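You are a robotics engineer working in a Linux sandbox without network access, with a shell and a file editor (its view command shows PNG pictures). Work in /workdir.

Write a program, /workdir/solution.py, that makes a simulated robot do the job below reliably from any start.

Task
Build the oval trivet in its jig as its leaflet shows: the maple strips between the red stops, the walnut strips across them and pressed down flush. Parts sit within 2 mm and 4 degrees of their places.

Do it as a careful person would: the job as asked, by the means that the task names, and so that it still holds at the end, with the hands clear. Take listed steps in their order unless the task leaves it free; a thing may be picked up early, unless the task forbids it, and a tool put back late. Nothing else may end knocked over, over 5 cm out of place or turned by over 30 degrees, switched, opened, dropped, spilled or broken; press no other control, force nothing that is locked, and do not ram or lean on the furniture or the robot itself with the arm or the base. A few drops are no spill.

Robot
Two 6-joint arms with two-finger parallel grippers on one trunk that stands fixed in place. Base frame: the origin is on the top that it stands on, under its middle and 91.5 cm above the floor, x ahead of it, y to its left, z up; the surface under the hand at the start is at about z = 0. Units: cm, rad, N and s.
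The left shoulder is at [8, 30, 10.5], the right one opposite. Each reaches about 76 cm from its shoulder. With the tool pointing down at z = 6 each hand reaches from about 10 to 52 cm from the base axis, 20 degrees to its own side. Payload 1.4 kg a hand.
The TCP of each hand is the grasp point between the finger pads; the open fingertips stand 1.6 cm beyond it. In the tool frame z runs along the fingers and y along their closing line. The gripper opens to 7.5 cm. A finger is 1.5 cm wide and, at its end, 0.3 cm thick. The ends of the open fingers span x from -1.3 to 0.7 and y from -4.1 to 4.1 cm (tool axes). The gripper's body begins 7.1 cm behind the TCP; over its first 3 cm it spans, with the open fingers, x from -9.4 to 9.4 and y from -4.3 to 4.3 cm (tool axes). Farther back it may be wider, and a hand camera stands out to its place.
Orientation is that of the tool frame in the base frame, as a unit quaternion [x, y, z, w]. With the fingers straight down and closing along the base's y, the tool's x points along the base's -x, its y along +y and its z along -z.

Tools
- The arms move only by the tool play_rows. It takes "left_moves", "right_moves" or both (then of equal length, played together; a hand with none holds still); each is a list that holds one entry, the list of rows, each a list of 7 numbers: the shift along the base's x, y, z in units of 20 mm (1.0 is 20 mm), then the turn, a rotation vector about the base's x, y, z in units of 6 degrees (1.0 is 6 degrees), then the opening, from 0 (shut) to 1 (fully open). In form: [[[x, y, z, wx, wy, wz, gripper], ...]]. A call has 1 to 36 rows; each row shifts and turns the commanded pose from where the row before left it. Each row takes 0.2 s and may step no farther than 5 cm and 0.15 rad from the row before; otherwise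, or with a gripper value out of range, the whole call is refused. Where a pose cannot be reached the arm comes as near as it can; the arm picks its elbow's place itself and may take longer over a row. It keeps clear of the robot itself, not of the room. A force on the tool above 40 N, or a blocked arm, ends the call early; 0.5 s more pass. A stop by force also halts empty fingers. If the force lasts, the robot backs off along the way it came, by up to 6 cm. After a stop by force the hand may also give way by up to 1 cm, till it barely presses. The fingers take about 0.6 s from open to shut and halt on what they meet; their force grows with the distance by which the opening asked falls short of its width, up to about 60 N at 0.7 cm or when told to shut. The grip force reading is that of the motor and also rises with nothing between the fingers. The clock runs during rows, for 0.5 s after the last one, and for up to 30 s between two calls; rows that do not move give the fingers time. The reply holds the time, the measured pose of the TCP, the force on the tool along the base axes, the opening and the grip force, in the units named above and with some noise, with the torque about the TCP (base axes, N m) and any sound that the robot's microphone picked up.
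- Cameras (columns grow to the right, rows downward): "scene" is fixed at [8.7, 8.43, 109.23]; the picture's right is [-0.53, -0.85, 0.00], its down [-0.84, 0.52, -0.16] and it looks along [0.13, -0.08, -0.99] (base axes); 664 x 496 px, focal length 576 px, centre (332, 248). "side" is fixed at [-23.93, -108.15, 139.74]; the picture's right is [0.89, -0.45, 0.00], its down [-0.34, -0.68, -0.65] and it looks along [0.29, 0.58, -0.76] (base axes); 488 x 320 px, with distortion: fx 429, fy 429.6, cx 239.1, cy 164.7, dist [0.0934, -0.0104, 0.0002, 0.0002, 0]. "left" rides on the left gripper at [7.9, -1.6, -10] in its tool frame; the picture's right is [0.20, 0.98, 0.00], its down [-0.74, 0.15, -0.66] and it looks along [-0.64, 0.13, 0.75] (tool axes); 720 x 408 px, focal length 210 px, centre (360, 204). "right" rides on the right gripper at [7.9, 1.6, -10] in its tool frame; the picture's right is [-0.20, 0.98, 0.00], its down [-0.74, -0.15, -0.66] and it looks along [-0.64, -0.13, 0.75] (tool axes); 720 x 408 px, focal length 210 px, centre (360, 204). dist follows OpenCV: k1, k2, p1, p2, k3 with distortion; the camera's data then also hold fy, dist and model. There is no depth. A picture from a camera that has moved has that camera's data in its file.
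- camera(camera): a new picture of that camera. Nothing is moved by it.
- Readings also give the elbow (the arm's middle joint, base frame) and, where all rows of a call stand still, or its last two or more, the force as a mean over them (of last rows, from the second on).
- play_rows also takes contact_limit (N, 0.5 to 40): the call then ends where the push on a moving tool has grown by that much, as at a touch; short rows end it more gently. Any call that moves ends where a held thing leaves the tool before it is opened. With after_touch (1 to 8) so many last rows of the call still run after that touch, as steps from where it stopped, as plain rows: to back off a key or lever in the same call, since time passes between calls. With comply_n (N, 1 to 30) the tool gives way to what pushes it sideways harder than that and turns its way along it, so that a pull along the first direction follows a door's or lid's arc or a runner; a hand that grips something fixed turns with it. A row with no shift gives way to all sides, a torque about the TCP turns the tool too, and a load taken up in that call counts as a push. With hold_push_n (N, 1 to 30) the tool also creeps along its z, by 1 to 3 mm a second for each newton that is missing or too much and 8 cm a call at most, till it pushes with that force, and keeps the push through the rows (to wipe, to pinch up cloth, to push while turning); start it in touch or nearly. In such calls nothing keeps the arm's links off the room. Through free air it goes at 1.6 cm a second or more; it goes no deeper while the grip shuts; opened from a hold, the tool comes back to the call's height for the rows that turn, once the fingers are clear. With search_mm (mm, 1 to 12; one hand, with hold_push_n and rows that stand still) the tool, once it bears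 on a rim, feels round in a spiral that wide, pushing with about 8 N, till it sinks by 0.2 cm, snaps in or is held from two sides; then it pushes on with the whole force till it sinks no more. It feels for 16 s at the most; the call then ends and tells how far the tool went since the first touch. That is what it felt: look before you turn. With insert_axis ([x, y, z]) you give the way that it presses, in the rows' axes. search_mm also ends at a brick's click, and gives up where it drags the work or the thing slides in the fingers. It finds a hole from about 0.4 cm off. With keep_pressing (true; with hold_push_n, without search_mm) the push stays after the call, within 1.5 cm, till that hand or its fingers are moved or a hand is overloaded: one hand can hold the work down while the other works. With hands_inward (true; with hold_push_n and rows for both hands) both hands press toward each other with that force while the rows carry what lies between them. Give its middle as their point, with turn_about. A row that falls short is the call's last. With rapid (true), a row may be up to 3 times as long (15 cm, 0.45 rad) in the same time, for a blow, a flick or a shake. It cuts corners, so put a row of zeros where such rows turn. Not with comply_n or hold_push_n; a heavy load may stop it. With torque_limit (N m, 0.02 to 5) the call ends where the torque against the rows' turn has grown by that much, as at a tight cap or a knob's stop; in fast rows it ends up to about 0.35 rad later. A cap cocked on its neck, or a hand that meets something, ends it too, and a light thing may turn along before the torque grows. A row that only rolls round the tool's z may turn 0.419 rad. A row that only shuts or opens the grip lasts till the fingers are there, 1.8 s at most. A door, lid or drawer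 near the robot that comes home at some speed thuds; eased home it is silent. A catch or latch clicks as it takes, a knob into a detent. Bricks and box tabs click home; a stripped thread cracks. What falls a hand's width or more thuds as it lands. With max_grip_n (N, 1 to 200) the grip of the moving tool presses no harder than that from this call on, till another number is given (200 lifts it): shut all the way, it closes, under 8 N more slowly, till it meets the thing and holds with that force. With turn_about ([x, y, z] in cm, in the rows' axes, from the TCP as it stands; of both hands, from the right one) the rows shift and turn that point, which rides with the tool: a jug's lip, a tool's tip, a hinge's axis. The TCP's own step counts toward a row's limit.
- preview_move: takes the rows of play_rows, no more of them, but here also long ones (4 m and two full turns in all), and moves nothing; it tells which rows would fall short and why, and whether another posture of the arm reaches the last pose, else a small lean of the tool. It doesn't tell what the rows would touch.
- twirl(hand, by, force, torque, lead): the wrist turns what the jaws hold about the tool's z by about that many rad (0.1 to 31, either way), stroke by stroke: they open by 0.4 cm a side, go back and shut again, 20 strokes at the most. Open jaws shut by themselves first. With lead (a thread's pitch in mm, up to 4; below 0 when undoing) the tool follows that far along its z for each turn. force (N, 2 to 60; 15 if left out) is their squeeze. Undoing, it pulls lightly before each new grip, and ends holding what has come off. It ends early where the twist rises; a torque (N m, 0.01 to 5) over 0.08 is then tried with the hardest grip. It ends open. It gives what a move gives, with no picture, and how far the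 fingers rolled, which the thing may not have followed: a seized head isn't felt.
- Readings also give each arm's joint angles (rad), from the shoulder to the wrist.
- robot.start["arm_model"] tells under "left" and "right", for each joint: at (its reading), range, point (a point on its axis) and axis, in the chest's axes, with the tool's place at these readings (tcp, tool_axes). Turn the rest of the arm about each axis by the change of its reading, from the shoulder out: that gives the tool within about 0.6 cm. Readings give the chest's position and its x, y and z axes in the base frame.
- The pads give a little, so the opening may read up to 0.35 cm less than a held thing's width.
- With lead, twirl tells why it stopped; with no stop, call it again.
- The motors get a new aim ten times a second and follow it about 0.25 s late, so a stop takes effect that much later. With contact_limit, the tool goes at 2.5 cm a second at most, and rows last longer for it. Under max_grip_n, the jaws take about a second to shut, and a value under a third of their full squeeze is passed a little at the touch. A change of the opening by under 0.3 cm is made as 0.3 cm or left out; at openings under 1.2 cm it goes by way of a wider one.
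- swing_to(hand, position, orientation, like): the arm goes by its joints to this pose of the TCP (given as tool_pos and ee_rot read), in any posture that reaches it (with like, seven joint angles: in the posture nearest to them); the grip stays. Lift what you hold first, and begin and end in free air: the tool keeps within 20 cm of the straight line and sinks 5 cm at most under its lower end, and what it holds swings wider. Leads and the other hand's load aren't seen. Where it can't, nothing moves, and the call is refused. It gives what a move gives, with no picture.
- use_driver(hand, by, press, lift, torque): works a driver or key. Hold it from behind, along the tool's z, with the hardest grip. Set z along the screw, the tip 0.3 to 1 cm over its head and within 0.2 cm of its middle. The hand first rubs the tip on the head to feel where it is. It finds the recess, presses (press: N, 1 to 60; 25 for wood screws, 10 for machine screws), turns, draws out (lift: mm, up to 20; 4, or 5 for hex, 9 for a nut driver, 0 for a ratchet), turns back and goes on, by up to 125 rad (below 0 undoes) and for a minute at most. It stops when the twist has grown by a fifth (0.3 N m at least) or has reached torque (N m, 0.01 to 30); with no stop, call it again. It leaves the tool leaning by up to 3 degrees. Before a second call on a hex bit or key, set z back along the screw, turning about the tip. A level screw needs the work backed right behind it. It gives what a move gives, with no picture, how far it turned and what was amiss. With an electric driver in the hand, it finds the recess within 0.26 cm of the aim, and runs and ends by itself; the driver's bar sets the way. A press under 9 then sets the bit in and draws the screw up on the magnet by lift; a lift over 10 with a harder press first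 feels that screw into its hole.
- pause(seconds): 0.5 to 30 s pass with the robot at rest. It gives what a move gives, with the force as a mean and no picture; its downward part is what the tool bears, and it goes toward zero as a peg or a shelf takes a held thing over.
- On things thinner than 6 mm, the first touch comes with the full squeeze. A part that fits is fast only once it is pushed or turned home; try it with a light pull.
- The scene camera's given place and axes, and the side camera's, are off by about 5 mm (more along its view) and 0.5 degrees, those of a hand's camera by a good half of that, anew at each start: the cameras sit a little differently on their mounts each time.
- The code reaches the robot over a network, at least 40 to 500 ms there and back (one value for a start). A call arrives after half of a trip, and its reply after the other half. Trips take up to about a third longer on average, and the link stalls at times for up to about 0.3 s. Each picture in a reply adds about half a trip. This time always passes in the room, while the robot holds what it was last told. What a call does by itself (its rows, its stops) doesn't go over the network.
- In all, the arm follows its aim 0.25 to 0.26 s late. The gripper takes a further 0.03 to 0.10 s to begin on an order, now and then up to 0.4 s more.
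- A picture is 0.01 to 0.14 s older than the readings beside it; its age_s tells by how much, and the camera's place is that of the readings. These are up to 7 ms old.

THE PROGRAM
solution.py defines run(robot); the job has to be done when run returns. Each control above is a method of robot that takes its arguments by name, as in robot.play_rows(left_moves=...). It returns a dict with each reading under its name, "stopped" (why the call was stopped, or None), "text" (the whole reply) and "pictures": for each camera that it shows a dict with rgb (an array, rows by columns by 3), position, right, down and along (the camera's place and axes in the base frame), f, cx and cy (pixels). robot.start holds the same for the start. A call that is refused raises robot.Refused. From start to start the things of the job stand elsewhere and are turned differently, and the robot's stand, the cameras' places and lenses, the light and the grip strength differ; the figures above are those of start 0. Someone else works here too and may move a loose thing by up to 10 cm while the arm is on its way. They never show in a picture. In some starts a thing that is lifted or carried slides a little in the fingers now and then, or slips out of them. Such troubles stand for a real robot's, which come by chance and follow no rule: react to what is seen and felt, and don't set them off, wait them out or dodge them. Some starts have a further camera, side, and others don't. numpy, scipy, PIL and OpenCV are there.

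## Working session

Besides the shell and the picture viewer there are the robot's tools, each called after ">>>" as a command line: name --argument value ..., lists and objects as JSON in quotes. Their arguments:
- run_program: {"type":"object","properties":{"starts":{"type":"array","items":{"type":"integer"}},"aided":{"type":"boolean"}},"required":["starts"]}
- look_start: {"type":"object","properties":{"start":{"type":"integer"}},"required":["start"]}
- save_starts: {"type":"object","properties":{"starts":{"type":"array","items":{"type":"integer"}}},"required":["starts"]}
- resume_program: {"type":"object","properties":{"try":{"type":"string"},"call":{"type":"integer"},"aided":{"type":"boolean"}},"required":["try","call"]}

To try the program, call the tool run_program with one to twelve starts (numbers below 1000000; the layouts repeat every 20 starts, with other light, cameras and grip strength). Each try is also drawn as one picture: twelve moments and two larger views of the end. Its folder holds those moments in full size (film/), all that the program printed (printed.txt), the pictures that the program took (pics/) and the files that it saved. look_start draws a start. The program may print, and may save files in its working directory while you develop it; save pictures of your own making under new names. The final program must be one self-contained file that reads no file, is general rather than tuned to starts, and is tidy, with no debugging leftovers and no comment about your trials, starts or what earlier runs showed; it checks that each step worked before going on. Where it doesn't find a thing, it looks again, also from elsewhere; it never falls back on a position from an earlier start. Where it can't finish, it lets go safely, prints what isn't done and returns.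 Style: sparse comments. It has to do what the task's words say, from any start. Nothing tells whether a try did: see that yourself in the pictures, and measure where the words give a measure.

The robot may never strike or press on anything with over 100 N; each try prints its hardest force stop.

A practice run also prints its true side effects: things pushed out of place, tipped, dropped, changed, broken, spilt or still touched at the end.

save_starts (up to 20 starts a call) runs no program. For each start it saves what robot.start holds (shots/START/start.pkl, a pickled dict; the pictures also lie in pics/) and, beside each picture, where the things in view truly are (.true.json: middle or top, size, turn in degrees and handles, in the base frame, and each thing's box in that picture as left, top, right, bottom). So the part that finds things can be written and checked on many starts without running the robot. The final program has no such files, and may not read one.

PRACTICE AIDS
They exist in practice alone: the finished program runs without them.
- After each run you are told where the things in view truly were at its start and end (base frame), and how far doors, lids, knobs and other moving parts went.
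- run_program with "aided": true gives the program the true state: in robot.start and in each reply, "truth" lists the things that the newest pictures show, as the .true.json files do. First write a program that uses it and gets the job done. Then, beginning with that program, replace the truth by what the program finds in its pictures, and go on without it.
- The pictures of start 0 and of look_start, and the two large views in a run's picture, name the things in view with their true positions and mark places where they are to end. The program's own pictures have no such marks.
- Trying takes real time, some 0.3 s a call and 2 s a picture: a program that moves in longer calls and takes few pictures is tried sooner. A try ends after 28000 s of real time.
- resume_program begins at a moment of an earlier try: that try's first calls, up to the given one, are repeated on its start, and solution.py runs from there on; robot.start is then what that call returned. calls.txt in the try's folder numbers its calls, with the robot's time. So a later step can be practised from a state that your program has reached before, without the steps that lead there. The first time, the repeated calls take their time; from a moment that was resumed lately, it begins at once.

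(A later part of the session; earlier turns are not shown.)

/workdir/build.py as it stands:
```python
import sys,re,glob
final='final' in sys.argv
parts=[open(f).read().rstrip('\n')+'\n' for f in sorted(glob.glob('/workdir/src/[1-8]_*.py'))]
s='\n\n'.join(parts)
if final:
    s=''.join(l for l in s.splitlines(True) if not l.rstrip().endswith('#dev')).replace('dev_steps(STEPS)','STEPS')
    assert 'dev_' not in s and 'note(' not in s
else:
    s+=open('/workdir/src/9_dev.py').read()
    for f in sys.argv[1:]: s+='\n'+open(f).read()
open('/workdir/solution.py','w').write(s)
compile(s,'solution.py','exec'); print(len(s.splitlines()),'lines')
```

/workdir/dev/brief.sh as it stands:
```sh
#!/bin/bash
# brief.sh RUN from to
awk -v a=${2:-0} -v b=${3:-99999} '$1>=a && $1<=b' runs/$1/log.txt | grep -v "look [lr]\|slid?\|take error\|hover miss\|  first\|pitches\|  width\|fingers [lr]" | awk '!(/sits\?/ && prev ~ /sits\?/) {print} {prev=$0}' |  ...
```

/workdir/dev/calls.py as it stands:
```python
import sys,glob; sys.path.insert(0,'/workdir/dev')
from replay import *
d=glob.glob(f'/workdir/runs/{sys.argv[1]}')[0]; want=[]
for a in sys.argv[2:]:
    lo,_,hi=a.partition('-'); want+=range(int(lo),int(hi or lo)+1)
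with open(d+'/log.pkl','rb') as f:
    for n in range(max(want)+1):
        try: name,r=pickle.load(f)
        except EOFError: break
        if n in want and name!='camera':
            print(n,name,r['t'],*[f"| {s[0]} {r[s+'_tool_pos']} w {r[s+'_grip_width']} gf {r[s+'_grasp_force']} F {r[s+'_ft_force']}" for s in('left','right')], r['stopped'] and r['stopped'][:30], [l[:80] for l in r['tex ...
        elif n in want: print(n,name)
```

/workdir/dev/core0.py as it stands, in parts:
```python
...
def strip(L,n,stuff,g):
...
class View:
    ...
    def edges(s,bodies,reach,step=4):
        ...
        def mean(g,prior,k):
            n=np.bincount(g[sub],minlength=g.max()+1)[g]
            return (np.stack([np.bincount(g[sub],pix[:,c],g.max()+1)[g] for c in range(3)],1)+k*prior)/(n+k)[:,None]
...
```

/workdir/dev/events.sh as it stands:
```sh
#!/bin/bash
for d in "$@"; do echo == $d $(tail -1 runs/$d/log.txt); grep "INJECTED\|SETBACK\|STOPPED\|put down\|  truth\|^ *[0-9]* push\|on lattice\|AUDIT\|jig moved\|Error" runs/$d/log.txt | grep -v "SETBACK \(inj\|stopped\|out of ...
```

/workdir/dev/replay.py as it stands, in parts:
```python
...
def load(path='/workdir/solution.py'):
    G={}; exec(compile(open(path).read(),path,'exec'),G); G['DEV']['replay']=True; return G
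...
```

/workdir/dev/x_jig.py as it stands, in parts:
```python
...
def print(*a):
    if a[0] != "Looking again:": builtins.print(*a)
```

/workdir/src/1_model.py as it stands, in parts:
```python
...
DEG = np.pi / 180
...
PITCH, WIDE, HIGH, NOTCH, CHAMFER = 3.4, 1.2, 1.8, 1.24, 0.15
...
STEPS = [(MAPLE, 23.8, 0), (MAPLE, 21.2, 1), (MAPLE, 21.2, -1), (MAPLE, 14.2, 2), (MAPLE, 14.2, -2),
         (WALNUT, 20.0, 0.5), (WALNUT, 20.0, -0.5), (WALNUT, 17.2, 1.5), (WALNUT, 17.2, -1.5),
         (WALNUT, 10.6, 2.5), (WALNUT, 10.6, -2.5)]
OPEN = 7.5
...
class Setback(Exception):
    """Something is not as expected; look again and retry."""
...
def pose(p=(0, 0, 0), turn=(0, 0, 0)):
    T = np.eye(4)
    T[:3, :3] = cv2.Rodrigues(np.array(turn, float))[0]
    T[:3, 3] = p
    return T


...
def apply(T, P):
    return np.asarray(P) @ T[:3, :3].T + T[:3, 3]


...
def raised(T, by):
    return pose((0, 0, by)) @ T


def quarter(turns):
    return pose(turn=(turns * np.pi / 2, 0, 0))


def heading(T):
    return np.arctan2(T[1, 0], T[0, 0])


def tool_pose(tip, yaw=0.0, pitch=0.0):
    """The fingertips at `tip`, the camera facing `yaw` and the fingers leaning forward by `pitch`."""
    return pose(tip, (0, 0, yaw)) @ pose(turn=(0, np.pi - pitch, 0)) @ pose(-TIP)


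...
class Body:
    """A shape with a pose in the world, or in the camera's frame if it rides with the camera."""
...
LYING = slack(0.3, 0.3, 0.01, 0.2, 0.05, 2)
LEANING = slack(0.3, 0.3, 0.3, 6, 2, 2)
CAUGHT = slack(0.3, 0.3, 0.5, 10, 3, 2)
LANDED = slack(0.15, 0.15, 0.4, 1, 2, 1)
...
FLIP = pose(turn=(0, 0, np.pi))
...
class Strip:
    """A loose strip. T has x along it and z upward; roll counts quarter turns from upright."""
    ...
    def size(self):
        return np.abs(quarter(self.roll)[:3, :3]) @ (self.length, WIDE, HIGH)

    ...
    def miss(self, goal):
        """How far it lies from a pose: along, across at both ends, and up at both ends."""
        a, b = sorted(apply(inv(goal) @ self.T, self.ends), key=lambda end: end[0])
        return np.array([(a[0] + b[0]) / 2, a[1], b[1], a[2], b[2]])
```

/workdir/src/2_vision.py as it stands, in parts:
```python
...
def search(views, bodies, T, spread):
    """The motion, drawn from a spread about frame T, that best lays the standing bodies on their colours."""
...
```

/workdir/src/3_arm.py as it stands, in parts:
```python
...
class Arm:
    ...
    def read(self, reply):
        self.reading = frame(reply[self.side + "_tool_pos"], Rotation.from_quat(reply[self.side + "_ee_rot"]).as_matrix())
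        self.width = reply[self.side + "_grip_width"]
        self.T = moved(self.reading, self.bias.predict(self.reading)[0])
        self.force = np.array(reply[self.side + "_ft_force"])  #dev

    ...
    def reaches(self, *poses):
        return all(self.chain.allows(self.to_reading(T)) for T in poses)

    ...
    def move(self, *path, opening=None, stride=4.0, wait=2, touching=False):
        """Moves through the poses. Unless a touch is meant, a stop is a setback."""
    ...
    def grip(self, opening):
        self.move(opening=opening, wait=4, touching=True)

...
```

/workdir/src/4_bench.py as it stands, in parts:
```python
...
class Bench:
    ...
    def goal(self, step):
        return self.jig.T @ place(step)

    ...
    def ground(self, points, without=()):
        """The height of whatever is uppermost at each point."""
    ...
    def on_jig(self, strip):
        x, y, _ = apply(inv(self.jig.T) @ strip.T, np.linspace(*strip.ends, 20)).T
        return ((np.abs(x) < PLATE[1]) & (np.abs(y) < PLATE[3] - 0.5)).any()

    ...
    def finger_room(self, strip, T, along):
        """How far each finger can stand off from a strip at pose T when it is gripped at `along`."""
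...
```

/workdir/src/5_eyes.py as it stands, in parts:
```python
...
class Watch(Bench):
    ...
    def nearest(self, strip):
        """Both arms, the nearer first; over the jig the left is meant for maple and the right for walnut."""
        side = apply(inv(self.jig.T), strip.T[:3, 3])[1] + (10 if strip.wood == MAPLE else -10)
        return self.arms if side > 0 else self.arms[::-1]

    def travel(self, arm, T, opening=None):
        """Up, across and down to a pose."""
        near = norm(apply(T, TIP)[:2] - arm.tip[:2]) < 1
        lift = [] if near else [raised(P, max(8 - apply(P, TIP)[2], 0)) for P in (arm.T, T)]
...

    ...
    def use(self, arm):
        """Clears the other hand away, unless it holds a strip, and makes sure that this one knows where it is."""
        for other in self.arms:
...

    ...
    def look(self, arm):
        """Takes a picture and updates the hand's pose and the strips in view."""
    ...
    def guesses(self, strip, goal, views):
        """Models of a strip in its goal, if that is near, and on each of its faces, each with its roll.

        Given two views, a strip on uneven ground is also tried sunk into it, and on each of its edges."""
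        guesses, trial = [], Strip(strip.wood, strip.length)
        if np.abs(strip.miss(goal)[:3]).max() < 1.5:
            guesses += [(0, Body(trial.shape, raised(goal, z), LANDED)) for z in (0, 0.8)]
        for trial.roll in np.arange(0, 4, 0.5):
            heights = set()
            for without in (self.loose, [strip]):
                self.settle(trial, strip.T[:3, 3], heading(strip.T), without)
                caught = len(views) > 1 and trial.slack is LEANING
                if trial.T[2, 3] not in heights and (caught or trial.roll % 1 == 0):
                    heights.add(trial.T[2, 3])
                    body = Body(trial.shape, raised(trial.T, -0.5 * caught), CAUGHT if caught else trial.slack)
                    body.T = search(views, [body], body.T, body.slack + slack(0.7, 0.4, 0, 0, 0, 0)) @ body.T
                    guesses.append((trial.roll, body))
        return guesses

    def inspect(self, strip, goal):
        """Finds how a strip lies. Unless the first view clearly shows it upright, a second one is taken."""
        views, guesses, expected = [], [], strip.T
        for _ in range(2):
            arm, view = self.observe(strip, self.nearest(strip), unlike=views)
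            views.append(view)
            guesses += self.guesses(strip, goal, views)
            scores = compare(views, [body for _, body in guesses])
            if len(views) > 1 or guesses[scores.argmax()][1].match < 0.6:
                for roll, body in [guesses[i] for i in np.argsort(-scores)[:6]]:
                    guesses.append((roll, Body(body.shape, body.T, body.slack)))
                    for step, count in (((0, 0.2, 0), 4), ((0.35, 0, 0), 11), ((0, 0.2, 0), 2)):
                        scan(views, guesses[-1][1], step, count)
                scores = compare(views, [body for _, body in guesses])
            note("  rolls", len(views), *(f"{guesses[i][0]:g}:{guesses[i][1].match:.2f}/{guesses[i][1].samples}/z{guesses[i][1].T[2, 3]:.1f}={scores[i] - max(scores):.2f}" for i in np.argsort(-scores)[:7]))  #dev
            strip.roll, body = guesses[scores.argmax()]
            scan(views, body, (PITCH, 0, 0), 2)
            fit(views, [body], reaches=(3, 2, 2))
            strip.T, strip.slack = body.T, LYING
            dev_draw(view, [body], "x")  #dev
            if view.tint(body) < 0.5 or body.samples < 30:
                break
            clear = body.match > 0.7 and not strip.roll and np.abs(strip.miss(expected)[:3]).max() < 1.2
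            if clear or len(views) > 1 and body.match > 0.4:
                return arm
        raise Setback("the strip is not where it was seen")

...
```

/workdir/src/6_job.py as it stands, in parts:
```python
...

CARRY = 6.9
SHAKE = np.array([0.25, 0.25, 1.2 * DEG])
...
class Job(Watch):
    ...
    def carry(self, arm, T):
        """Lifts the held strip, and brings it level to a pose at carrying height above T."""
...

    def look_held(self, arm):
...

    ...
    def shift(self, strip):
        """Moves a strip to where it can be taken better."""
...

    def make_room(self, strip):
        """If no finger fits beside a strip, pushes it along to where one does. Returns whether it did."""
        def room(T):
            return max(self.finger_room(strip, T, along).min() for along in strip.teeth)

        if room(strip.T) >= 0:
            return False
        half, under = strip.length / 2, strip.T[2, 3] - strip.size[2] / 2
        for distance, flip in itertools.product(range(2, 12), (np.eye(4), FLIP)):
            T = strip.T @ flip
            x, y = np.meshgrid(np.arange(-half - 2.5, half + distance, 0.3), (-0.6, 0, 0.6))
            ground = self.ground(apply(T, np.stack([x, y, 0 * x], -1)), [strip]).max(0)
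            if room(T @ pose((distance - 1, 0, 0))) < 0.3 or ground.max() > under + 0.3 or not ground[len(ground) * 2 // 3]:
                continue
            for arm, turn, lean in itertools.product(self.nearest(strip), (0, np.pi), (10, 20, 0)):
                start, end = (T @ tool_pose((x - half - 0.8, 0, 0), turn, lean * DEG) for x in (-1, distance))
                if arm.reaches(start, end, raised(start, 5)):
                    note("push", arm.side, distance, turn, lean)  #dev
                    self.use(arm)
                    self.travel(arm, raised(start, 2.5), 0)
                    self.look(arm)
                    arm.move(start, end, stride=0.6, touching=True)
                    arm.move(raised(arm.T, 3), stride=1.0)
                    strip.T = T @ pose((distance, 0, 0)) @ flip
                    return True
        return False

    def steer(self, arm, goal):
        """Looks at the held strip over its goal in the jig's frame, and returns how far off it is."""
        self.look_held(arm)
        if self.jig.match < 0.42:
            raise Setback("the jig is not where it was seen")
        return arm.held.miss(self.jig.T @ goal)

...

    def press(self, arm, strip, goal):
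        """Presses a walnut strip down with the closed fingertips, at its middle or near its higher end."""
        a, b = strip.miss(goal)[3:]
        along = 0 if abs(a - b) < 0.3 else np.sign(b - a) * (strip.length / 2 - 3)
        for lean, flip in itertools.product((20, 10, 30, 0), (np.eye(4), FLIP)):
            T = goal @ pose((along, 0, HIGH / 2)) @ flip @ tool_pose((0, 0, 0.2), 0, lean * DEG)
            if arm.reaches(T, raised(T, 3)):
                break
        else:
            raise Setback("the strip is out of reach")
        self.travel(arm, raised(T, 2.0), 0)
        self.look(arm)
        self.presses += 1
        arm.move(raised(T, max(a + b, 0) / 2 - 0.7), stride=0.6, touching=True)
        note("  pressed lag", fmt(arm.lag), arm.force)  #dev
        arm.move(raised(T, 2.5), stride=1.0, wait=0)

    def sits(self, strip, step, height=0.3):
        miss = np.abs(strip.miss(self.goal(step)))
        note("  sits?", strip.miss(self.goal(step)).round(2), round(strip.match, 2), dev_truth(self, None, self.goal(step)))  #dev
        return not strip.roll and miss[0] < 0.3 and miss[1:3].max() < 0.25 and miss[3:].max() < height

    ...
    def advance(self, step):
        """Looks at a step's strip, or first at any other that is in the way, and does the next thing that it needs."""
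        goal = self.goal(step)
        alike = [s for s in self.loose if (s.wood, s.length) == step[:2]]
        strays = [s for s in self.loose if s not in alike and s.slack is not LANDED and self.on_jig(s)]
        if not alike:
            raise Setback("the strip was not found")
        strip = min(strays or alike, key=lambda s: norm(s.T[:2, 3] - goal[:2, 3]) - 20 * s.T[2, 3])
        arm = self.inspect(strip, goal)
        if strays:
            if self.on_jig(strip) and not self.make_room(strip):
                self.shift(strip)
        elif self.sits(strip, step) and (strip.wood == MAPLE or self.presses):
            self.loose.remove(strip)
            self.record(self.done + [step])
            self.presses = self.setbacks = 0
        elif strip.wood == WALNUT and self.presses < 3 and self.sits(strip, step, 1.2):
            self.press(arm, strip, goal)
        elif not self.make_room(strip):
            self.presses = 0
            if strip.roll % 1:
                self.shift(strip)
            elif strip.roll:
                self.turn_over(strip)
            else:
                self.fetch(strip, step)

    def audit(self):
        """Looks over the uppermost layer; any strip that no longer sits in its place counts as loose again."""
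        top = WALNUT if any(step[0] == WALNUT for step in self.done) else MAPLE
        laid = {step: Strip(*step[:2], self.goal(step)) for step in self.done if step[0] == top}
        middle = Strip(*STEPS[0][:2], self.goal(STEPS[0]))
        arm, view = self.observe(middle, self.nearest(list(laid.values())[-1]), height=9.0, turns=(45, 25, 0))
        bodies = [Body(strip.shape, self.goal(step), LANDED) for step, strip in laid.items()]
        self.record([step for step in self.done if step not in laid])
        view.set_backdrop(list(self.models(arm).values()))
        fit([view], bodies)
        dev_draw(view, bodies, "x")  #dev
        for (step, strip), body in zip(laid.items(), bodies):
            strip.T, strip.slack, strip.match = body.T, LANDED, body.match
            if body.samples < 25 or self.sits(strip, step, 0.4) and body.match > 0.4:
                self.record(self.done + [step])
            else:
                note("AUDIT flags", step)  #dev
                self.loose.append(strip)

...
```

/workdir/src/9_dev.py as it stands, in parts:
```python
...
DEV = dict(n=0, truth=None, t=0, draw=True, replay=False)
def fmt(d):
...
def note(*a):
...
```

```bash
cd /workdir && dev/brief.sh 024_start25 124 320 200 | grep -v "sits?.*tilt 0$" | sed 's/ 20.0:.*//' ; echo; dev/brief.sh 024_start127 115 162 200| sed 's/ 20.0:.*//';  dev/brief.sh 024_start127 319 400 200| sed 's/ 20.0:.*//'
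```

```text
124 INJECTED DROP (4, 14.2, -2) 25 of 29 [26.2  5.7  9.5]
124 SETBACK injected
134 survey kit [32.69  5.75] 0 14.2:[-5.6  1.7  3.5]@90
134    truth sm:[-5.1  1.7  3.5]@-91/66 lw:[  3.2 -21.    2.1]@176/0
137 STEP (4, 14.2, -2)
139   rolls 1 1:0.33/180/z3.2=0.00 1:0.33/180/z3.2=-0.00 2:0.38/152/z3.5=-0.09 2:0.38/152/z3.5=-0.09 0:0.35/174/z3.5=-0.22 0:0.35/174/z3.5=-0.22 3:0.24/162/z3.2=-0.36
141   rolls 2 1:0.33/310/z3.2=0.00 1:0.33/348/z3.2=-0.01 1:0.32/342/z3.2=-0.02 1:0.31/359/z3.2=-0.05 1:0.31/355/z3.2=-0.06 1:0.30/309/z3.2=-0.08 2:0.34/296/z3.5=-0.16
141 SETBACK the strip is not where it was seen
153 survey kit [32.73  5.78] 0 14.2:[-5.6  1.6  3.5]@90
153    truth sm:[-5.1  1.7  3.5]@-91/66 lw:[  3.2 -21.    2.1]@176/0
156 STEP (4, 14.2, -2)
158   rolls 1 1:0.32/198/z3.2=0.00 1:0.32/198/z3.2=-0.00 2:0.27/177/z3.5=-0.19 2:0.27/177/z3.5=-0.19 0:0.32/187/z3.5=-0.23 0:0.32/187/z3.5=-0.23 3:0.16/183/z3.2=-0.41
160   rolls 2 1:0.38/353/z3.2=0.00 1:0.40/351/z3.2=-0.00 1:0.40/355/z3.2=-0.05 1:0.40/355/z3.2=-0.06 1:0.39/358/z3.2=-0.06 1:0.40/354/z3.2=-0.06 0:0.30/344/z3.5=-0.27
160   sits? [ 1.62 -1.21 -1.62 -0.3  -0.3 ] 0.47 TRUE [1.7 1.7 0. ] yaw -91.0 tilt 66
163 take left [3.18 0.00 -0.15 | 0.0 0.0 0.0] [0.15 1.  ]
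166 SETBACK the strip has moved
191 survey kit [32.7   5.77] 0 14.2:[-5.2  1.6  3.5]@90
191    truth sm:[-5.1  1.7  3.5]@-91/66 lw:[  3.2 -21.    2.1]@176/0
194 STEP (4, 14.2, -2)
196   rolls 1 1:0.33/197/z3.2=0.00 1:0.33/197/z3.2=-0.00 2:0.25/170/z3.5=-0.20 2:0.25/170/z3.5=-0.20 0:0.32/184/z3.5=-0.22 0:0.32/184/z3.5=-0.22 3:0.15/180/z3.2=-0.42
199   rolls 2 1:0.35/382/z3.2=0.00 1:0.35/382/z3.2=-0.00 1:0.35/380/z3.2=-0.00 1:0.35/380/z3.2=-0.00 1:0.30/354/z3.2=-0.10 1:0.30/354/z3.2=-0.10 2:0.34/353/z3.5=-0.16
199 SETBACK the strip is not where it was seen
208 survey kit [32.67  5.73] 0 14.2:[-5.6  1.5  3.5]@90
208    truth sm:[-5.1  1.7  3.5]@-91/66 lw:[  3.2 -21.    2.1]@176/0
211 STEP (4, 14.2, -2)
213   rolls 1 1:0.31/168/z3.2=0.00 1:0.31/168/z3.2=-0.00 0:0.41/172/z3.5=-0.03 0:0.40/173/z3.5=-0.03 0:0.35/194/z4.0=-0.11 3:0.33/169/z3.2=-0.11 0:0.34/183/z3.9=-0.12
216   rolls 2 1:0.37/281/z3.2=0.00 1:0.37/281/z3.2=-0.00 1:0.39/271/z3.2=-0.00 1:0.39/271/z3.2=-0.00 1:0.38/269/z3.2=-0.01 1:0.38/269/z3.2=-0.01 2:0.42/293/z3.5=-0.03
216 SETBACK the strip is not where it was seen
228 survey kit [32.67  5.67] 0 14.2:[-5.6  1.8  3.5]@90
228    truth sm:[-5.1  1.7  3.5]@-91/66 lw:[  3.2 -21.    2.1]@176/0
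231 STEP (4, 14.2, -2)
233   rolls 1 0:0.49/164/z3.5=0.00 0:0.47/171/z3.5=-0.02 1:0.28/163/z3.2=-0.05 1:0.28/163/z3.2=-0.05 2:0.27/156/z3.5=-0.16 3:0.34/141/z3.2=-0.18 3:0.32/162/z3.2=-0.20
235   rolls 2 1:0.30/336/z3.2=0.00 1:0.30/336/z3.2=-0.00 1:0.30/333/z3.2=-0.06 1:0.29/333/z3.2=-0.06 1:0.29/320/z3.2=-0.06 1:0.29/320/z3.2=-0.06 0:0.40/314/z3.5=-0.11
235 SETBACK the strip is not where it was seen
262 survey kit [32.64  5.75] 0 14.2:[-5.1  1.4  3.5]@90
262    truth sm:[-5.1  1.7  3.5]@-91/66 lw:[  3.2 -21.    2.1]@176/0
265 STEP (4, 14.2, -2)
267   rolls 1 2:0.44/167/z3.5=0.00 2:0.44/167/z3.5=-0.00 0:0.49/185/z3.5=-0.07 0:0.49/185/z3.5=-0.07 1:0.29/183/z3.2=-0.08 1:0.27/177/z3.2=-0.15 3:0.22/175/z3.2=-0.37
269   rolls 2 1:0.32/360/z3.2=0.00 1:0.33/368/z3.2=-0.00 1:0.30/358/z3.2=-0.01 1:0.29/320/z3.2=-0.06 1:0.29/331/z3.2=-0.06 2:0.40/314/z3.5=-0.07 2:0.40/314/z3.5=-0.07
269 SETBACK the strip is not where it was seen
278 survey kit [32.64  5.68] 0 14.2:[-5.6  1.5  3.5]@90
278    truth sm:[-5.1  1.7  3.5]@-91/66 lw:[  3.2 -21.    2.1]@176/0
281 STEP (4, 14.2, -2)
283   rolls 1 1:0.32/173/z3.2=0.00 1:0.32/173/z3.2=-0.00 2:0.36/150/z3.5=-0.01 2:0.36/150/z3.5=-0.01 0:0.37/171/z3.5=-0.11 0:0.37/171/z3.5=-0.11 0:0.26/192/z4.3=-0.24
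286   rolls 2 1:0.41/280/z3.2=0.00 1:0.41/280/z3.2=-0.00 1:0.41/277/z3.2=-0.00 1:0.41/277/z3.2=-0.00 1:0.39/278/z3.2=-0.01 1:0.39/278/z3.2=-0.01 2:0.35/297/z3.5=-0.18
286   sits? [ 1.66 -1.65 -1.87 -0.3  -0.3 ] 0.5 TRUE [ 1.7  1.7 -0. ] yaw -91.0 tilt 66
286 take left [6.18 0.00 -0.15 | 0.0 0.0 0.0] [0.15 1.  ]
293 SETBACK the fingers can't get down beside the strip
305 survey kit [32.65  5.73] 0 14.2:[-5.6  1.7  3.5]@90
305    truth sm:[-5.1  1.7  3.5]@-91/66 lw:[  3.2 -21.    2.1]@176/0
308 STEP (4, 14.2, -2)
310   rolls 1 1:0.33/199/z3.2=0.00 1:0.33/199/z3.2=-0.00 2:0.28/174/z3.5=-0.17 2:0.28/174/z3.5=-0.17 0:0.35/188/z3.5=-0.17 0:0.35/188/z3.5=-0.17 3:0.14/177/z3.2=-0.42
313   rolls 2 1:0.32/390/z3.2=0.00 1:0.32/390/z3.2=-0.00 1:0.31/379/z3.2=-0.01 1:0.31/379/z3.2=-0.01 1:0.29/379/z3.2=-0.02 1:0.29/379/z3.2=-0.02 2:0.32/357/z3.5=-0.14
313 SETBACK the strip is not where it was seen

115 INJECTED DROP (4, 14.2, 2) 25 of 29 [34.3 -5.5  9.6]
115 SETBACK injected
125 survey kit [27.32 -5.49] 0 14.2:[ 8.5 30.2  2.1]@0 14.2:[6.8 1.9 3.9]@-88
125    truth sm:[6.9 1.9 3.8]@-88/3
128   sits? [-0.03  0.   -0.04 -0.01 -0.04] 0.94 TRUE [-0.  0.  0.] yaw -90.0 tilt 0
128 STEP (4, 14.2, 2)
130   rolls 1 0:0.93/207/z3.8=0.00 2:0.66/177/z3.8=-0.67 3:0.46/197/z3.9=-0.78 1:0.33/217/z3.9=-1.21
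130   sits? [ 1.89 -0.26  0.2  -0.07  0.68] 0.94 TRUE [0.1 1.9 0.3] yaw -88.0 tilt 3
130 take left [-0.33 0.00 -0.42 | 0.0 -20.0 0.0] [1.   0.85]
141   down [ 0.07 -0.   -0.    0.34  0.44] lag [-0.04 0.08 -0.15 | -0.1 -0.6 0.1] [-1.   2.1  2.7] TRUE [-0.  -0.1  0.4] yaw -90.0 tilt 1
143   down [ 0.    0.01 -0.01 -0.01  0.04] lag [0.01 0.09 -0.05 | -0.1 -0.2 0.2] [-1.3  1.9  1.7] TRUE [-0.  0. -0.] yaw -90.0 tilt 0
146 STEP (4, 14.2, 2)
148   rolls 1 0:0.93/209/z3.5=0.00 0:0.92/214/z3.5=-0.01 0:0.92/214/z3.5=-0.03 2:0.69/186/z3.5=-0.66 3:0.41/203/z3.2=-0.90 1:0.26/219/z3.2=-1.36
148   sits? [-0.01  0.01  0.01 -0.   -0.  ] 0.92 TRUE [-0.  0.  0.] yaw -90.0 tilt 0
148 STEP (4, 14.2, -2)
150   rolls 1 0:0.70/210/z2.1=0.00 2:0.55/188/z2.1=-0.34 1:0.31/204/z1.8=-0.69 3:0.15/218/z1.8=-1.01
150   sits? [ 30.44 -22.39  -8.19  -1.4   -1.4 ] 0.71 TRUE [3.4 0.  0. ] yaw -90.0 tilt 0
150 take left [-0.33 0.00 -0.42 | 0.0 -20.0 0.0] [1. 1.]
160 INJECTED DROP (4, 14.2, -2) 14 of 29 [36.3 24.3  9.3]
160 SETBACK injected
319 put down at [41.3 -8.5  2.1] -90
327 STEP (5, 20.0, 0.5)
330   rolls 1 0:0.74/220/z2.1=0.00 2:0.55/229/z2.1=-0.46 1:0.47/251/z1.8=-0.77 3:0.18/248/z1.8=-1.05
330   sits? [ 13.81 -15.07   4.93  -1.4   -1.4 ] 0.73 TRUE [13.9 -5.1 -1.4] yaw -91.0 tilt 0
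330 take right [2.23 -0.00 0.03 | 31.3 -0.0 177.3] [1. 1.]
347   down [-0.05  0.01  0.01  1.69  0.42] lag [0.01 0.10 -0.42 | -0.1 0.6 0.1] [-4.1 -1.9 14.7] TRUE [ 0.  -0.   1.2] yaw 180.0 tilt 5
349   down [ 0.05 -0.02 -0.01  1.67  0.02] lag [-0.04 0.02 -0.13 | -0.2 -0.1 -0.3] [-0.7  1.2  4.3] TRUE [-0.1 -0.   1.1] yaw -180.0 tilt 7
352   down [ 0.03 -0.02  0.02  1.56 -0.02] lag [0.07 0.08 -0.19 | -0.2 -0.4 -0.2] [-0.7  1.3  6.9] TRUE [-0.1  0.   1.1] yaw -180.0 tilt 7
355   down [ 0.02 -0.02  0.03  1.68 -0.14] lag [0.04 0.04 -0.21 | -0.5 -0.4 -0.2] [-1.6  0.5  4.6] TRUE [-0.1 -0.   1.1] yaw -180.0 tilt 7
358   down [-0.05  0.06 -0.02  1.12  0.28] lag [0.18 0.01 -0.25 | -0.2 -0.9 -0.4] [-0.1  0.5  4.3] TRUE [-0.1 -0.   1.1] yaw -180.0 tilt 7
363   down [0.02 0.07 0.   0.87 0.73] lag [0.04 0.07 -0.40 | -0.0 0.2 0.1] [0.  0.8 8.8] TRUE [-0.1 -0.   1.2] yaw -180.0 tilt 5
365   down [0.08 0.03 0.01 1.26 0.15] lag [0.12 -0.01 -0.27 | -0.3 -0.5 0.0] [-0.6 -1.9  4.6] TRUE [-0.1 -0.   1.1] yaw -180.0 tilt 7
367   down [ 0.11  0.   -0.    0.45  0.77] lag [0.21 0.09 -0.33 | -0.2 -0.9 0.1] [1.  1.4 7.3] TRUE [-0.1  0.   1.1] yaw -179.0 tilt 7
370 STEP (5, 20.0, 0.5)
372   rolls 1 0:0.51/247/z5.0=0.00 2:0.48/239/z4.8=-0.10 3:0.34/220/z4.3=-0.11 3:0.35/221/z4.3=-0.12 0:0.52/251/z5.1=-0.12 2:0.27/219/z4.9=-0.27 1:0.24/255/z4.8=-0.30
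375   rolls 2 0:0.72/434/z4.7=0.00 0:0.72/434/z4.7=-0.00 0:0.72/443/z4.7=-0.01 2:0.55/434/z4.7=-0.17 1:0.53/369/z4.6=-0.26 1:0.53/369/z4.6=-0.26 0:0.48/439/z4.5=-0.27
375   sits? [-0.25  0.01  0.06  0.06  2.31] 0.42 TRUE [-0.1  0.   1.1] yaw -180.0 tilt 6
375 take right [2.23 -0.00 0.03 | 31.3 -0.0 177.3] [1. 1.]
387   down [-0.05 -0.01 -0.04  1.4   1.15] lag [-0.06 -0.02 -0.77 | 0.0 0.5 0.0] [-2.1 -0.7 21.3] TRUE [0.2 0.  1.4] yaw -180.0 tilt 4
389   down [-0.09 -0.04 -0.04  1.38  1.13] lag [-0.18 -0.05 -0.45 | 0.1 0.7 0.1] [-1.3 -0.2 14.2] TRUE [0.2 0.1 1.4] yaw -180.0 tilt 4
391   down [-0.12 -0.06 -0.01  1.39  1.09] lag [-0.23 -0.06 -0.38 | -0.2 0.8 0.1] [-0.2 -0.3 10.7] TRUE [0.2 0.  1.4] yaw -180.0 tilt 4
393   down [-0.14 -0.03 -0.04  1.36  1.07] lag [-0.36 -0.19 -0.35 | -0.1 0.7 -0.1] [-1.8 -0.8  9.5] TRUE [0.2 0.1 1.4] yaw -180.0 tilt 4
395   down [-0.11 -0.02 -0.03  1.37  1.01] lag [-0.40 -0.19 -0.37 | -0.2 0.9 -0.1] [-0.2 -1.5  8.7] TRUE [0.2 0.1 1.4] yaw -180.0 tilt 4
```

```bash
cd /workdir && grep -n "truth\|sits?" runs/024_start127/log.txt | awk -F: '{ $1=""; print }' | awk '$1>=160 && $1<=330' | sed -E 's/ [lms][mw] \[[^]]*2\.1\]@-?[0-9]+\/0//g' | cut -c1-150; grep -c . runs/024_start127/log.txt; awk '$1>400' runs/024_start127/log.txt | grep "SETBACK\|STEP\|put down" | head; cat > dev/truth.py <<'EOF'
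"""python3 dev/truth.py RUN pattern: prints when the true pose of matching things changes."""
import sys,pickle,numpy as np
last={}
with open(f'/workdir/runs/{sys.argv[1]}/log.pkl','rb') as f:
    n=-1
    while True:
        try: name,r=pickle.load(f)
        except EOFError: break
        n+=1; T=r.get('truth') or []
        T=T['things'] if isinstance(T,dict) else T
        if not int(sys.argv[3])<=n<=int(sys.argv[4]): continue
        now=sorted((tuple(t['centre']),t['yaw'],t['tilt']) for t in T if sys.argv[2] in t['name'])
        if now and now!=last: print(n,name,now); last=now
EOF
python3 dev/truth.py 024_start127 "short notched maple" 190 345
```

```text
 170    truth
 173   sits? [-0.02  0.01 -0.05  0.02 -0.06] 0.9 TRUE [-0. -0. -0.] yaw -90.0 tilt 0
 173   sits? [-0.01  0.01 -0.    0.03 -0.  ] 0.94 TRUE [-0. -0.  0.] yaw -90.0 tilt 0
 173   sits? [ 0.04 -0.02  0.01  0.02 -0.06] 0.83 TRUE [ 0. -0. -0.] yaw -90.0 tilt 0
 173   sits? [0.01 0.02 0.02 0.02 0.  ] 0.93 TRUE [ 0. -0.  0.] yaw -90.0 tilt 0
 175   sits? [ 30.32  -8.21 -22.41  -1.4   -1.4 ] 0.73 TRUE [3.4 0.  0. ] yaw -90.0 tilt 0
 193   sits? [ 0.01 -0.07 -0.02 -0.03  0.06] 0.82 TRUE [0. 0. 0.] yaw -90.0 tilt 0
 195   sits? [-0.03  0.01 -0.03  0.01 -0.02] 0.94 TRUE [ 0. -0. -0.] yaw -90.0 tilt 0
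 195   sits? [-0.03  0.01  0.    0.03  0.01] 0.92 TRUE [-0.  0.  0.] yaw -90.0 tilt 0
 195   sits? [ 0.04 -0.01  0.03  0.04 -0.04] 0.9 TRUE [ 0.  0. -0.] yaw -90.0 tilt 0
 195   sits? [-0.03  0.01  0.03 -0.    0.02] 0.95 TRUE [ 0. -0. -0.] yaw -90.0 tilt 0
 195   sits? [ 0.04 -0.03 -0.02  0.06  0.06] 0.77 TRUE [ 0. -0.  0.] yaw -90.0 tilt 0
 200   sits? [  5.03 -23.42 -23.42  -1.4   -1.4 ] 0.89 TRUE [  1.5 -18.9  -1.4] yaw 0.0 tilt 0
 200   sits? [  5.03 -23.42 -23.42  -1.4   -1.4 ] 0.89 TRUE [  1.5 -18.9  -1.4] yaw 0.0 tilt 0
 218    truth lw [  3.9 -13.7   3. ]@12/112
 221   sits? [-0.02  0.02 -0.04  0.06 -0.05] 0.93 TRUE [ 0. -0.  0.] yaw -90.0 tilt 0
 221   sits? [-0.02  0.01  0.01  0.04  0.02] 0.92 TRUE [0. 0. 0.] yaw -90.0 tilt 0
 221   sits? [ 0.03 -0.02  0.04  0.03 -0.01] 0.85 TRUE [ 0. -0.  0.] yaw -90.0 tilt 0
 221   sits? [0.04 0.06 0.03 0.06 0.03] 0.91 TRUE [ 0. -0.  0.] yaw -90.0 tilt 0
 221   sits? [ 0.05 -0.02 -0.01  0.1   0.06] 0.8 TRUE [ 0. -0.  0.] yaw -90.0 tilt 0
 226   sits? [  3.91 -17.6  -13.27  -1.5    0.27] 0.7 TRUE [  3.9 -15.4  -0.5] yaw 12.0 tilt 112
 226   sits? [  3.91 -17.6  -13.27  -1.5    0.27] 0.7 TRUE [  3.9 -15.4  -0.5] yaw 12.0 tilt 112
 245    truth lw [  4.  -14.    2.1]@3/180
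 248   sits? [-0.03  0.03  0.02  0.04  0.05] 0.91 TRUE [0. 0. 0.] yaw -90.0 tilt 0
 248   sits? [-0.02  0.03  0.06  0.04  0.07] 0.93 TRUE [0. 0. 0.] yaw -90.0 tilt 0
 248   sits? [0.04 0.01 0.06 0.06 0.01] 0.93 TRUE [0. 0. 0.] yaw -90.0 tilt 0
 248   sits? [-0.02  0.04  0.03  0.03  0.04] 0.93 TRUE [0. 0. 0.] yaw -90.0 tilt 0
 248   sits? [ 0.01 -0.02 -0.    0.04  0.02] 0.89 TRUE [ 0.  0. -0.] yaw -90.0 tilt 0
 253   sits? [  4.02 -16.41 -15.06  -1.43  -1.42] 0.77 TRUE [  4.  -15.7  -1.4] yaw 3.0 tilt 180
 253   sits? [  4.02 -16.41 -15.06  -1.43  -1.42] 0.77 TRUE [  4.  -15.7  -1.4] yaw 3.0 tilt 180
 291    truth lw [17.8  1.3  1.8]@76/90
 294   sits? [-0.02  0.03 -0.    0.05  0.02] 0.92 TRUE [0. 0. 0.] yaw -90.0 tilt 0
 294   sits? [0.   0.04 0.05 0.06 0.06] 0.92 TRUE [0. 0. 0.] yaw -90.0 tilt 0
 294   sits? [ 0.04 -0.    0.06  0.03  0.03] 0.94 TRUE [0. 0. 0.] yaw -90.0 tilt 0
 294   sits? [0.01 0.06 0.03 0.05 0.03] 0.91 TRUE [0. 0. 0.] yaw -90.0 tilt 0
 294   sits? [ 0.03 -0.02  0.02  0.05  0.09] 0.9 TRUE [0. 0. 0.] yaw -90.0 tilt 0
 299   sits? [ 17.78 -10.01   9.32  -1.6   -1.7 ] 0.84 TRUE [17.8 -0.4 -1.7] yaw 76.0 tilt 90
 299   sits? [ 17.78 -10.01   9.32  -1.6   -1.7 ] 0.84 TRUE [17.8 -0.4 -1.7] yaw 76.0 tilt 90
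 330   sits? [ 13.81 -15.07   4.93  -1.4   -1.4 ] 0.73 TRUE [13.9 -5.1 -1.4] yaw -91.0 tilt 0
 330   sits? [ 13.81 -15.07   4.93  -1.4   -1.4 ] 0.73 TRUE [13.9 -5.1 -1.4] yaw -91.0 tilt 0
1402
416 STEP (5, 20.0, 0.5)
464 STEP (5, 20.0, 0.5)
491 STEP (5, 20.0, 0.5)
531 STEP (5, 20.0, 0.5)
570 STEP (5, 20.0, 0.5)
602 STEP (5, 20.0, 0.5)
641 STEP (5, 20.0, 0.5)
665 STEP (5, 20.0, 0.5)
689 STEP (5, 20.0, 0.5)
717 STEP (5, 20.0, 0.5)
190 play_rows [((20.7, -5.0, 3.5), -90.0, 0), ((34.3, -5.0, 3.5), -90.0, 0)]
336 play_rows [((20.7, -5.0, 3.5), -90.0, 0), ((32.8, -4.8, 3.8), -93.0, 84)]
338 play_rows [((20.7, -5.0, 3.5), -90.0, 0), ((32.4, -4.9, 3.8), -90.0, 90)]
340 play_rows [((20.7, -5.0, 3.5), -90.0, 0), ((32.4, -4.9, 3.8), -90.0, 91)]
```

```bash
cd /workdir && awk '$1>=330 && $1<=347' runs/024_start127/log.txt | sed -E 's/ 1[07]:[0-9.]+\/[0-9]+//g' | cut -c1-200; python3 dev/truth.py 024_start127 "long notched walnut" 328 346; python3 dev/calls.py 024_start127 335-336 | cut -c1-400
```

```text
330     look r [0.10 -0.07 -0.22 | -0.2 0.7 -0.0] sd 0.56 0.62 chi3 20:0.49/98 20:0.73/220 board:0.19/91 jig:0.62/724 fingers:0.76/113
330   rolls 1 0:0.74/220/z2.1=0.00 2:0.55/229/z2.1=-0.46 1:0.47/251/z1.8=-0.77 3:0.18/248/z1.8=-1.05
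330   pitches [1.18 1.05 0.   1.16 1.34]
330   sits? [ 13.81 -15.07   4.93  -1.4   -1.4 ] 0.73 TRUE [13.9 -5.1 -1.4] yaw -91.0 tilt 0
330   sits? [ 13.81 -15.07   4.93  -1.4   -1.4 ] 0.73 TRUE [13.9 -5.1 -1.4] yaw -91.0 tilt 0
330 take right [2.23 -0.00 0.03 | 31.3 -0.0 177.3] [1. 1.]
332     look r [-0.14 0.30 0.01 | -0.1 0.1 0.4] sd 0.48 0.65 chi1 20:0.60/171 board:0.40/165 jig:0.69/1504 fingers:0.81/117
332   take error 2.2 [0.01 0.10 0.09 | 0.0 0.7 0.7] 0.6
334     look r [0.03 -0.00 0.00 | 0.2 -0.1 -0.0] sd 0.23 0.63 chi2 20:0.62/197 board:0.50/115 jig:0.64/1374 fingers:0.57/117
334   take error 0 [0.01 0.04 0.09 | 0.2 0.2 0.1] 0.62
335   width 1.11 lag [0.00 0.00 0.22 | -0.1 0.1 -0.3]
337     look r [0.14 -0.14 0.00 | -0.2 -0.1 -0.1] sd 0.49 0.71 chi1 H20:0.21/143 board:0.58/119 jig:0.73/1630 fingers:0.30/113 hold [-0.13 0.01 0.03 | 0.0 0.1 0.1]
337   slid? 0.23 0.3 0.36 [0.09 0.00 -0.64 | 0.1 -5.5 -0.2]
339     look r [-0.05 -0.01 -0.01 | 0.1 0.0 0.0] sd 0.23 0.71 chi0 H20:0.30/149 board:0.72/118 jig:0.73/1618 fingers:0.33/116 hold [0.01 -0.00 -0.01 | -0.0 0.0 -0.0]
339   slid? 0.3 0.5 0.31 [-0.05 0.01 -0.40 | 0.1 -1.9 0.2]
339   hover miss [-0.08 -0.22 -0.03 -0.68  0.11] TRUE [ 0.1  0.2 -0.2] yaw -179.0 tilt 2
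341     look r [-0.04 0.02 -0.05 | 0.0 0.1 0.1] sd 0.19 0.69 chi1 H20:0.51/158 board:0.67/149 jig:0.71/1599 fingers:0.38/119 hold [0.00 0.00 0.01 | -0.0 -0.0 -0.0]
341   slid? 0.52 0.56 0.03 [-0.06 0.01 -0.05 | -0.0 0.5 0.1]
341   hover miss [ 0.59  0.04  0.01 -0.62 -0.08] TRUE [-0.6 -0.  -0.2] yaw 180.0 tilt 2
343     look r [-0.06 -0.01 -0.01 | -0.0 0.1 0.0] sd 0.17 0.7 chi1 H20:0.51/159 board:0.80/134 jig:0.71/1625 fingers:0.38/119 hold [-0.00 0.00 0.01 | -0.0 -0.0 -0.0]
343   slid? 0.51 0.54 0.05 [-0.03 0.00 -0.01 | 0.1 0.3 0.1]
343   hover miss [ 0.47  0.22  0.2  -0.34 -0.1 ] TRUE [-0.5 -0.2 -0.1] yaw 180.0 tilt 1
345     look r [-0.03 0.03 0.00 | 0.0 0.0 0.1] sd 0.17 0.7 chi0 H20:0.52/155 board:0.77/112 jig:0.71/1627 fingers:0.35/119 hold [-0.00 0.00 0.01 | -0.0 -0.0 -0.0]
345   slid? 0.52 0.5 0.04 [-0.03 0.01 -0.10 | 0.2 -0.3 0.0]
345   hover miss [ 0.01 -0.03 -0.1   0.19  0.01] TRUE [-0.1  0.1  0.2] yaw 180.0 tilt 1
347     look r [0.01 0.07 0.23 | 0.2 -0.3 0.1] sd 0.20 0.68 chi4 H20:0.39/149 board:0.89/110 jig:0.67/1624 fingers:0.37/119 hold [0.02 0.01 0.00 | 0.1 -0.1 0.2]
347   slid? 0.44 0.64 0.3 [-0.06 0.01 0.02 | -0.0 2.7 0.2]
347   down [-0.05  0.01  0.01  1.69  0.42] lag [0.01 0.10 -0.42 | -0.1 0.6 0.1] [-4.1 -1.9 14.7] TRUE [ 0.  -0.   1.2] yaw 180.0 tilt 5
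328 play_rows [((31.0, -39.8, 2.1), 0.0, 0), ((41.4, -8.4, 2.1), -91.0, 0)]
335 play_rows [((31.0, -39.8, 2.1), 0.0, 0), ((41.3, -8.4, 2.1), -91.0, 0)]
336 play_rows [((28.2, -3.1, 5.9), -180.0, 6), ((31.0, -39.8, 2.1), 0.0, 0)]
338 play_rows [((27.6, -3.1, 5.5), -179.0, 2), ((31.0, -39.8, 2.1), 0.0, 0)]
340 play_rows [((26.9, -3.3, 5.5), 180.0, 2), ((31.0, -39.8, 2.1), 0.0, 0)]
342 play_rows [((27.0, -3.5, 5.6), 180.0, 1), ((31.0, -39.8, 2.1), 0.0, 0)]
344 play_rows [((27.4, -3.2, 5.9), 180.0, 1), ((31.0, -39.8, 2.1), 0.0, 0)]
346 play_rows [((27.5, -3.3, 4.8), 180.0, 4), ((31.0, -39.8, 2.1), 0.0, 0)]
335 play_rows 709.5 | l [29.94, 30.18, 13.58] w 2.4 gf 0.2 F [0.6, -0.3, 0.7] | r [41.26, -10.36, 3.56] w 1.11 gf 56.9 F [-0.1, 0.4, 0.3] None []
336 play_rows 716.4 | l [29.93, 30.19, 13.58] w 2.4 gf 0.1 F [0.2, 0.5, 0.6] | r [25.98, -2.63, 8.39] w 1.08 gf 57.3 F [0.7, 0.4, 1.6] None []
```

```bash
cd /workdir && cat > dev/t_slide.py <<'EOF'
import glob,re,sys,pickle,numpy as np
for d in sorted(sum((glob.glob(f'runs/{p}*') for p in sys.argv[1:]),[])):
    L=open(d+'/log.txt').read().split('\n'); want={}
    for i,l in enumerate(L):
        m=re.search(r'STEP \((\d), ([\d.]+), ',l)
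        if m: step=(int(m.group(1)),float(m.group(2)))
        if '  width' in l: want[int(l.split()[0])+1]=step
    out=[]
    with open(d+'/log.pkl','rb') as f:
        n=-1
        while True:
            try: name,r=pickle.load(f)
            except EOFError: break
            n+=1
            if n in want and r.get('truth'):
                T=r['truth']; T=T['things'] if isinstance(T,dict) else T
                T=[t for t in T if 'strip' in t['name'] and 4.8<t['centre'][2]<9 and t['tilt']<30]
                if T: t=T[0]; out.append((round(t['centre'][2]-.9-want[n][1]/2*np.sin(np.radians(t['tilt'])),1),t['tilt'],want[n][1],n))
    print(d[5:],[(float(o[0]),*o[1:]) for o in sorted(out) if o[0]<5.3])
EOF
python3 dev/t_slide.py 016 018 021 023
```

```text
016_start2 []
016_start4 []
016_start6 []
016_start7 []
016_start8 []
016_start9 []
018_start10 []
018_start13 []
018_start14 [(4.1, 7, 20.0, 199)]
018_start15 [(4.3, 8, 17.2, 218)]
018_start16 []
018_start17 []
018_start18 []
018_start19 []
018_start4 []
018_start544 []
021_start100 []
021_start101 []
021_start103 []
021_start105 [(5.2, 5, 10.6, 278)]
021_start108 []
021_start109 []
021_start111 []
021_start112 []
021_start113 []
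021_start114 []
023_start122 []
023_start124 []
023_start137 []
```

```bash
cd /workdir && python3 - <<'EOF'
from dev.sub import sub
import re
s=open('src/6_job.py').read()
a=s.index('    def make_room(self, strip):'); b=s.index('    def steer(self, arm, goal):')
s=s[:a]+'''    def touch(self, arms, spot, depth, slide=0.0):
        """Presses the closed fingertips on a spot, and draws them along its y."""
        for arm, lean, flip in itertools.product(arms, (20, 10, 30, 0), (np.eye(4), FLIP)):
            T = spot @ flip @ tool_pose((0, 0, 0.2), 0, lean * DEG)
            if arm.reaches(T, raised(T, 3)):
                break
        else:
            raise Setback("the strip is out of reach")
        self.use(arm)
        self.travel(arm, raised(T, 2.0), 0)
        self.look(arm)
        aside = pose(slide * spot[:3, 1]) @ T
        arm.move(raised(T, -depth), raised(aside, -depth), stride=0.6, touching=True)
        note("  pressed lag", fmt(arm.lag), arm.force)  #dev
        arm.move(raised(aside, 2.5), stride=1.0, wait=0)

    def make_room(self, strip):
        """If no finger fits between a strip and its neighbour, drags it toward its free side."""
        rooms = np.array([self.finger_room(strip, strip.T, along) for along in strip.teeth])
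        plus, minus = rooms.mean(0)
        if rooms.min(1).max() >= 0 or max(plus, minus) < 0.4 and self.on_jig(strip):
            return
        top = strip.T @ pose((min(strip.teeth, key=abs), 0, strip.size[2] / 2))
        note("drag", rooms.round(2).tolist())  #dev
        self.touch(self.nearest(strip), top, 0.6, 1.8 if plus > minus else -1.8)
        raise Setback("the strip had to be dragged clear")

'''+s[b:]
a=s.index('    def press(self, arm, strip, goal):'); b=s.index('    def sits(')
s=s[:a]+'''    def press(self, arm, strip, goal):
        """Presses a walnut strip down, at its middle or near its higher end."""
        a, b = strip.miss(goal)[3:]
        along = 0 if abs(a - b) < 0.3 else np.sign(b - a) * (strip.length / 2 - 3)
        self.touch([arm, *self.arms], goal @ pose((along, 0, HIGH / 2)), 0.7 - max(a + b, 0) / 2)
        self.presses += 1

'''+s[b:]
open('src/6_job.py','w').write(s)
sub('src/6_job.py','CARRY = 6.9','CARRY = 8.0')
sub('src/6_job.py','''        arm = self.inspect(strip, goal)
        if strays:
            if self.on_jig(strip) and not self.make_room(strip):
                self.shift(strip)
''','''        laid = strip.slack is LANDED
        arm = self.inspect(strip, goal)
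        if strays:
            if self.on_jig(strip):
                self.make_room(strip)
                self.shift(strip)
''')
sub('src/6_job.py','''        elif not self.make_room(strip):
            self.presses = 0
''','''        elif laid:
            raise Setback("the strip doesn't sit in its place")
        else:
            self.presses = 0
            self.make_room(strip)
''')
sub('src/6_job.py','''                note("AUDIT flags", step)  #dev
                self.loose.append(strip)''','''                note("AUDIT flags", step)  #dev
                self.loose.append(strip)''')
sub('src/5_eyes.py','''                caught = len(views) > 1 and trial.slack is LEANING
''','''                caught = len(views) > 1 and (trial.slack is LEANING or trial.roll % 1 and self.on_jig(trial))
''')
EOF
sed -n '/def guesses/,/return guesses/p' src/5_eyes.py
```

```text
    def guesses(self, strip, goal, views):
        """Models of a strip in its goal, if that is near, and on each of its faces, each with its roll.

        Given two views, a strip on uneven ground is also tried sunk into it, and on each of its edges."""
        guesses, trial = [], Strip(strip.wood, strip.length)
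        if np.abs(strip.miss(goal)[:3]).max() < 1.5:
            guesses += [(0, Body(trial.shape, raised(goal, z), LANDED)) for z in (0, 0.8)]
        for trial.roll in np.arange(0, 4, 0.5):
            heights = set()
            for without in (self.loose, [strip]):
                self.settle(trial, strip.T[:3, 3], heading(strip.T), without)
                caught = len(views) > 1 and (trial.slack is LEANING or trial.roll % 1 and self.on_jig(trial))
                if trial.T[2, 3] not in heights and (caught or trial.roll % 1 == 0):
                    heights.add(trial.T[2, 3])
                    body = Body(trial.shape, raised(trial.T, -0.5 * caught), CAUGHT if caught else trial.slack)
                    body.T = search(views, [body], body.T, body.slack + slack(0.7, 0.4, 0, 0, 0, 0)) @ body.T
                    guesses.append((trial.roll, body))
        return guesses
```

```bash
cd /workdir && python3 - <<'EOF'
from dev.sub import sub
sub('src/5_eyes.py','''        Given two views, a strip on uneven ground is also tried sunk into it, and on each of its edges."""
        guesses, trial = [], Strip(strip.wood, strip.length)
''','''        Given two views, it is also tried on each of its edges, and sunk into uneven ground."""
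        guesses, trial = [], Strip(strip.wood, strip.length)
''')
sub('src/5_eyes.py','''        for trial.roll in np.arange(0, 4, 0.5):
''','''        for trial.roll in np.arange(0, 4, 1 / len(views)):
''')
sub('src/5_eyes.py','''                caught = len(views) > 1 and (trial.slack is LEANING or trial.roll % 1 and self.on_jig(trial))
                if trial.T[2, 3] not in heights and (caught or trial.roll % 1 == 0):
                    heights.add(trial.T[2, 3])
                    body = Body(trial.shape, raised(trial.T, -0.5 * caught), CAUGHT if caught else trial.slack)
''','''                sunk = len(views) > 1 and trial.slack is LEANING
                if trial.T[2, 3] not in heights:
                    heights.add(trial.T[2, 3])
                    body = Body(trial.shape, raised(trial.T, -0.5 * sunk), CAUGHT if sunk or trial.roll % 1 else trial.slack)
''')
sub('src/5_eyes.py','''            strip.roll, body = guesses[scores.argmax()]
''','''            roll, body = guesses[scores.argmax()]
''')
sub('src/5_eyes.py','''            strip.T, strip.slack = body.T, LYING
''','''            turns = round(np.arctan2(*body.T[2, 1:3]) / (45 * DEG)) / 2
            strip.T, strip.roll, strip.slack = body.T @ quarter(-turns), (roll + turns) % 4, LYING
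''')
sub('src/6_job.py','''        top = strip.T @ pose((min(strip.teeth, key=abs), 0, strip.size[2] / 2))
''','''        top = pose(apply(strip.T, (min(strip.teeth, key=abs), 0, strip.size[2] / 2)), (0, 0, heading(strip.T)))
''')
sub('src/6_job.py','''        self.presses += 1
''','''        self.presses, strip.slack = self.presses + 1, LANDED
''')
EOF
cat > dev/x_wedge.py <<'EOF'
# lays strips in awkward places on purpose, and pushes two kit strips together
_lay = Job.lay
def lay(self, arm, goal):
    d = DEV.setdefault('wedged', set()); rng = DEV.setdefault('rng', np.random.default_rng(int(abs(self.jig.T[0, 3]) * 1e4)))
    step = self.step
    if step in d or step not in STEPS[1:5]: return _lay(self, arm, goal)
    d.add(step)
    G2 = self.jig.T @ pose((-np.sign(step[2]) * rng.uniform(1.55, 1.9), rng.uniform(-1, 1) * (0.3 if abs(step[2]) == 1 else 2), 0)) @ goal
    self.carry(arm, G2)
    for _ in range(2):
        arm.move(raised(G2, 1.4) @ inv(arm.hold), stride=1.0); self.look_held(arm)
    arm.move(opening=2.0, wait=4, touching=True); arm.move(raised(arm.T, 3), touching=True)
    note("INJECTED DROP", step, "0 of 0 []")
    raise Setback("injected")
Job.lay = lay
_advance = Job.advance
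def advance(self, step):
    if not DEV.get('pushed'):
        DEV['pushed'] = True
        s = min((s for s in self.loose if s.length == 21.2), key=lambda s: s.T[1, 3]); l = next(s for s in self.loose if s.length == 23.8)
        arm = self.inspect(s, self.goal(step)); p = (s.T[:3, 3] + l.T[:3, 3]) / 2; gap = s.T[1, 3] - l.T[1, 3]
        T = tool_pose((p[0] + 1.7, p[1], 1.6), 0, 20 * DEG)
        self.travel(arm, raised(T, 2.5), OPEN); self.look(arm); arm.move(T, stride=1.0)
        for w in np.linspace(6, 2.45, 6): arm.move(opening=w, wait=2, touching=True)
        arm.grip(4.0); arm.move(raised(T, 3), stride=1.0)
        note("INJECTED DROP squeeze 0 of 0 []")
        raise Setback("injected")
    return _advance(self, step)
Job.advance = advance
def dev_steps(s): return s[:6]
EOF
sed -n '/^import builtins/,$p' dev/x_drop.py >> dev/x_wedge.py; sed -i 's/\\|^ \*\[0-9\]\* push\\|/\\|^ *[0-9]* drag\\|/' dev/events.sh; python3 build.py dev/x_wedge.py
```

```text
1670 lines
```

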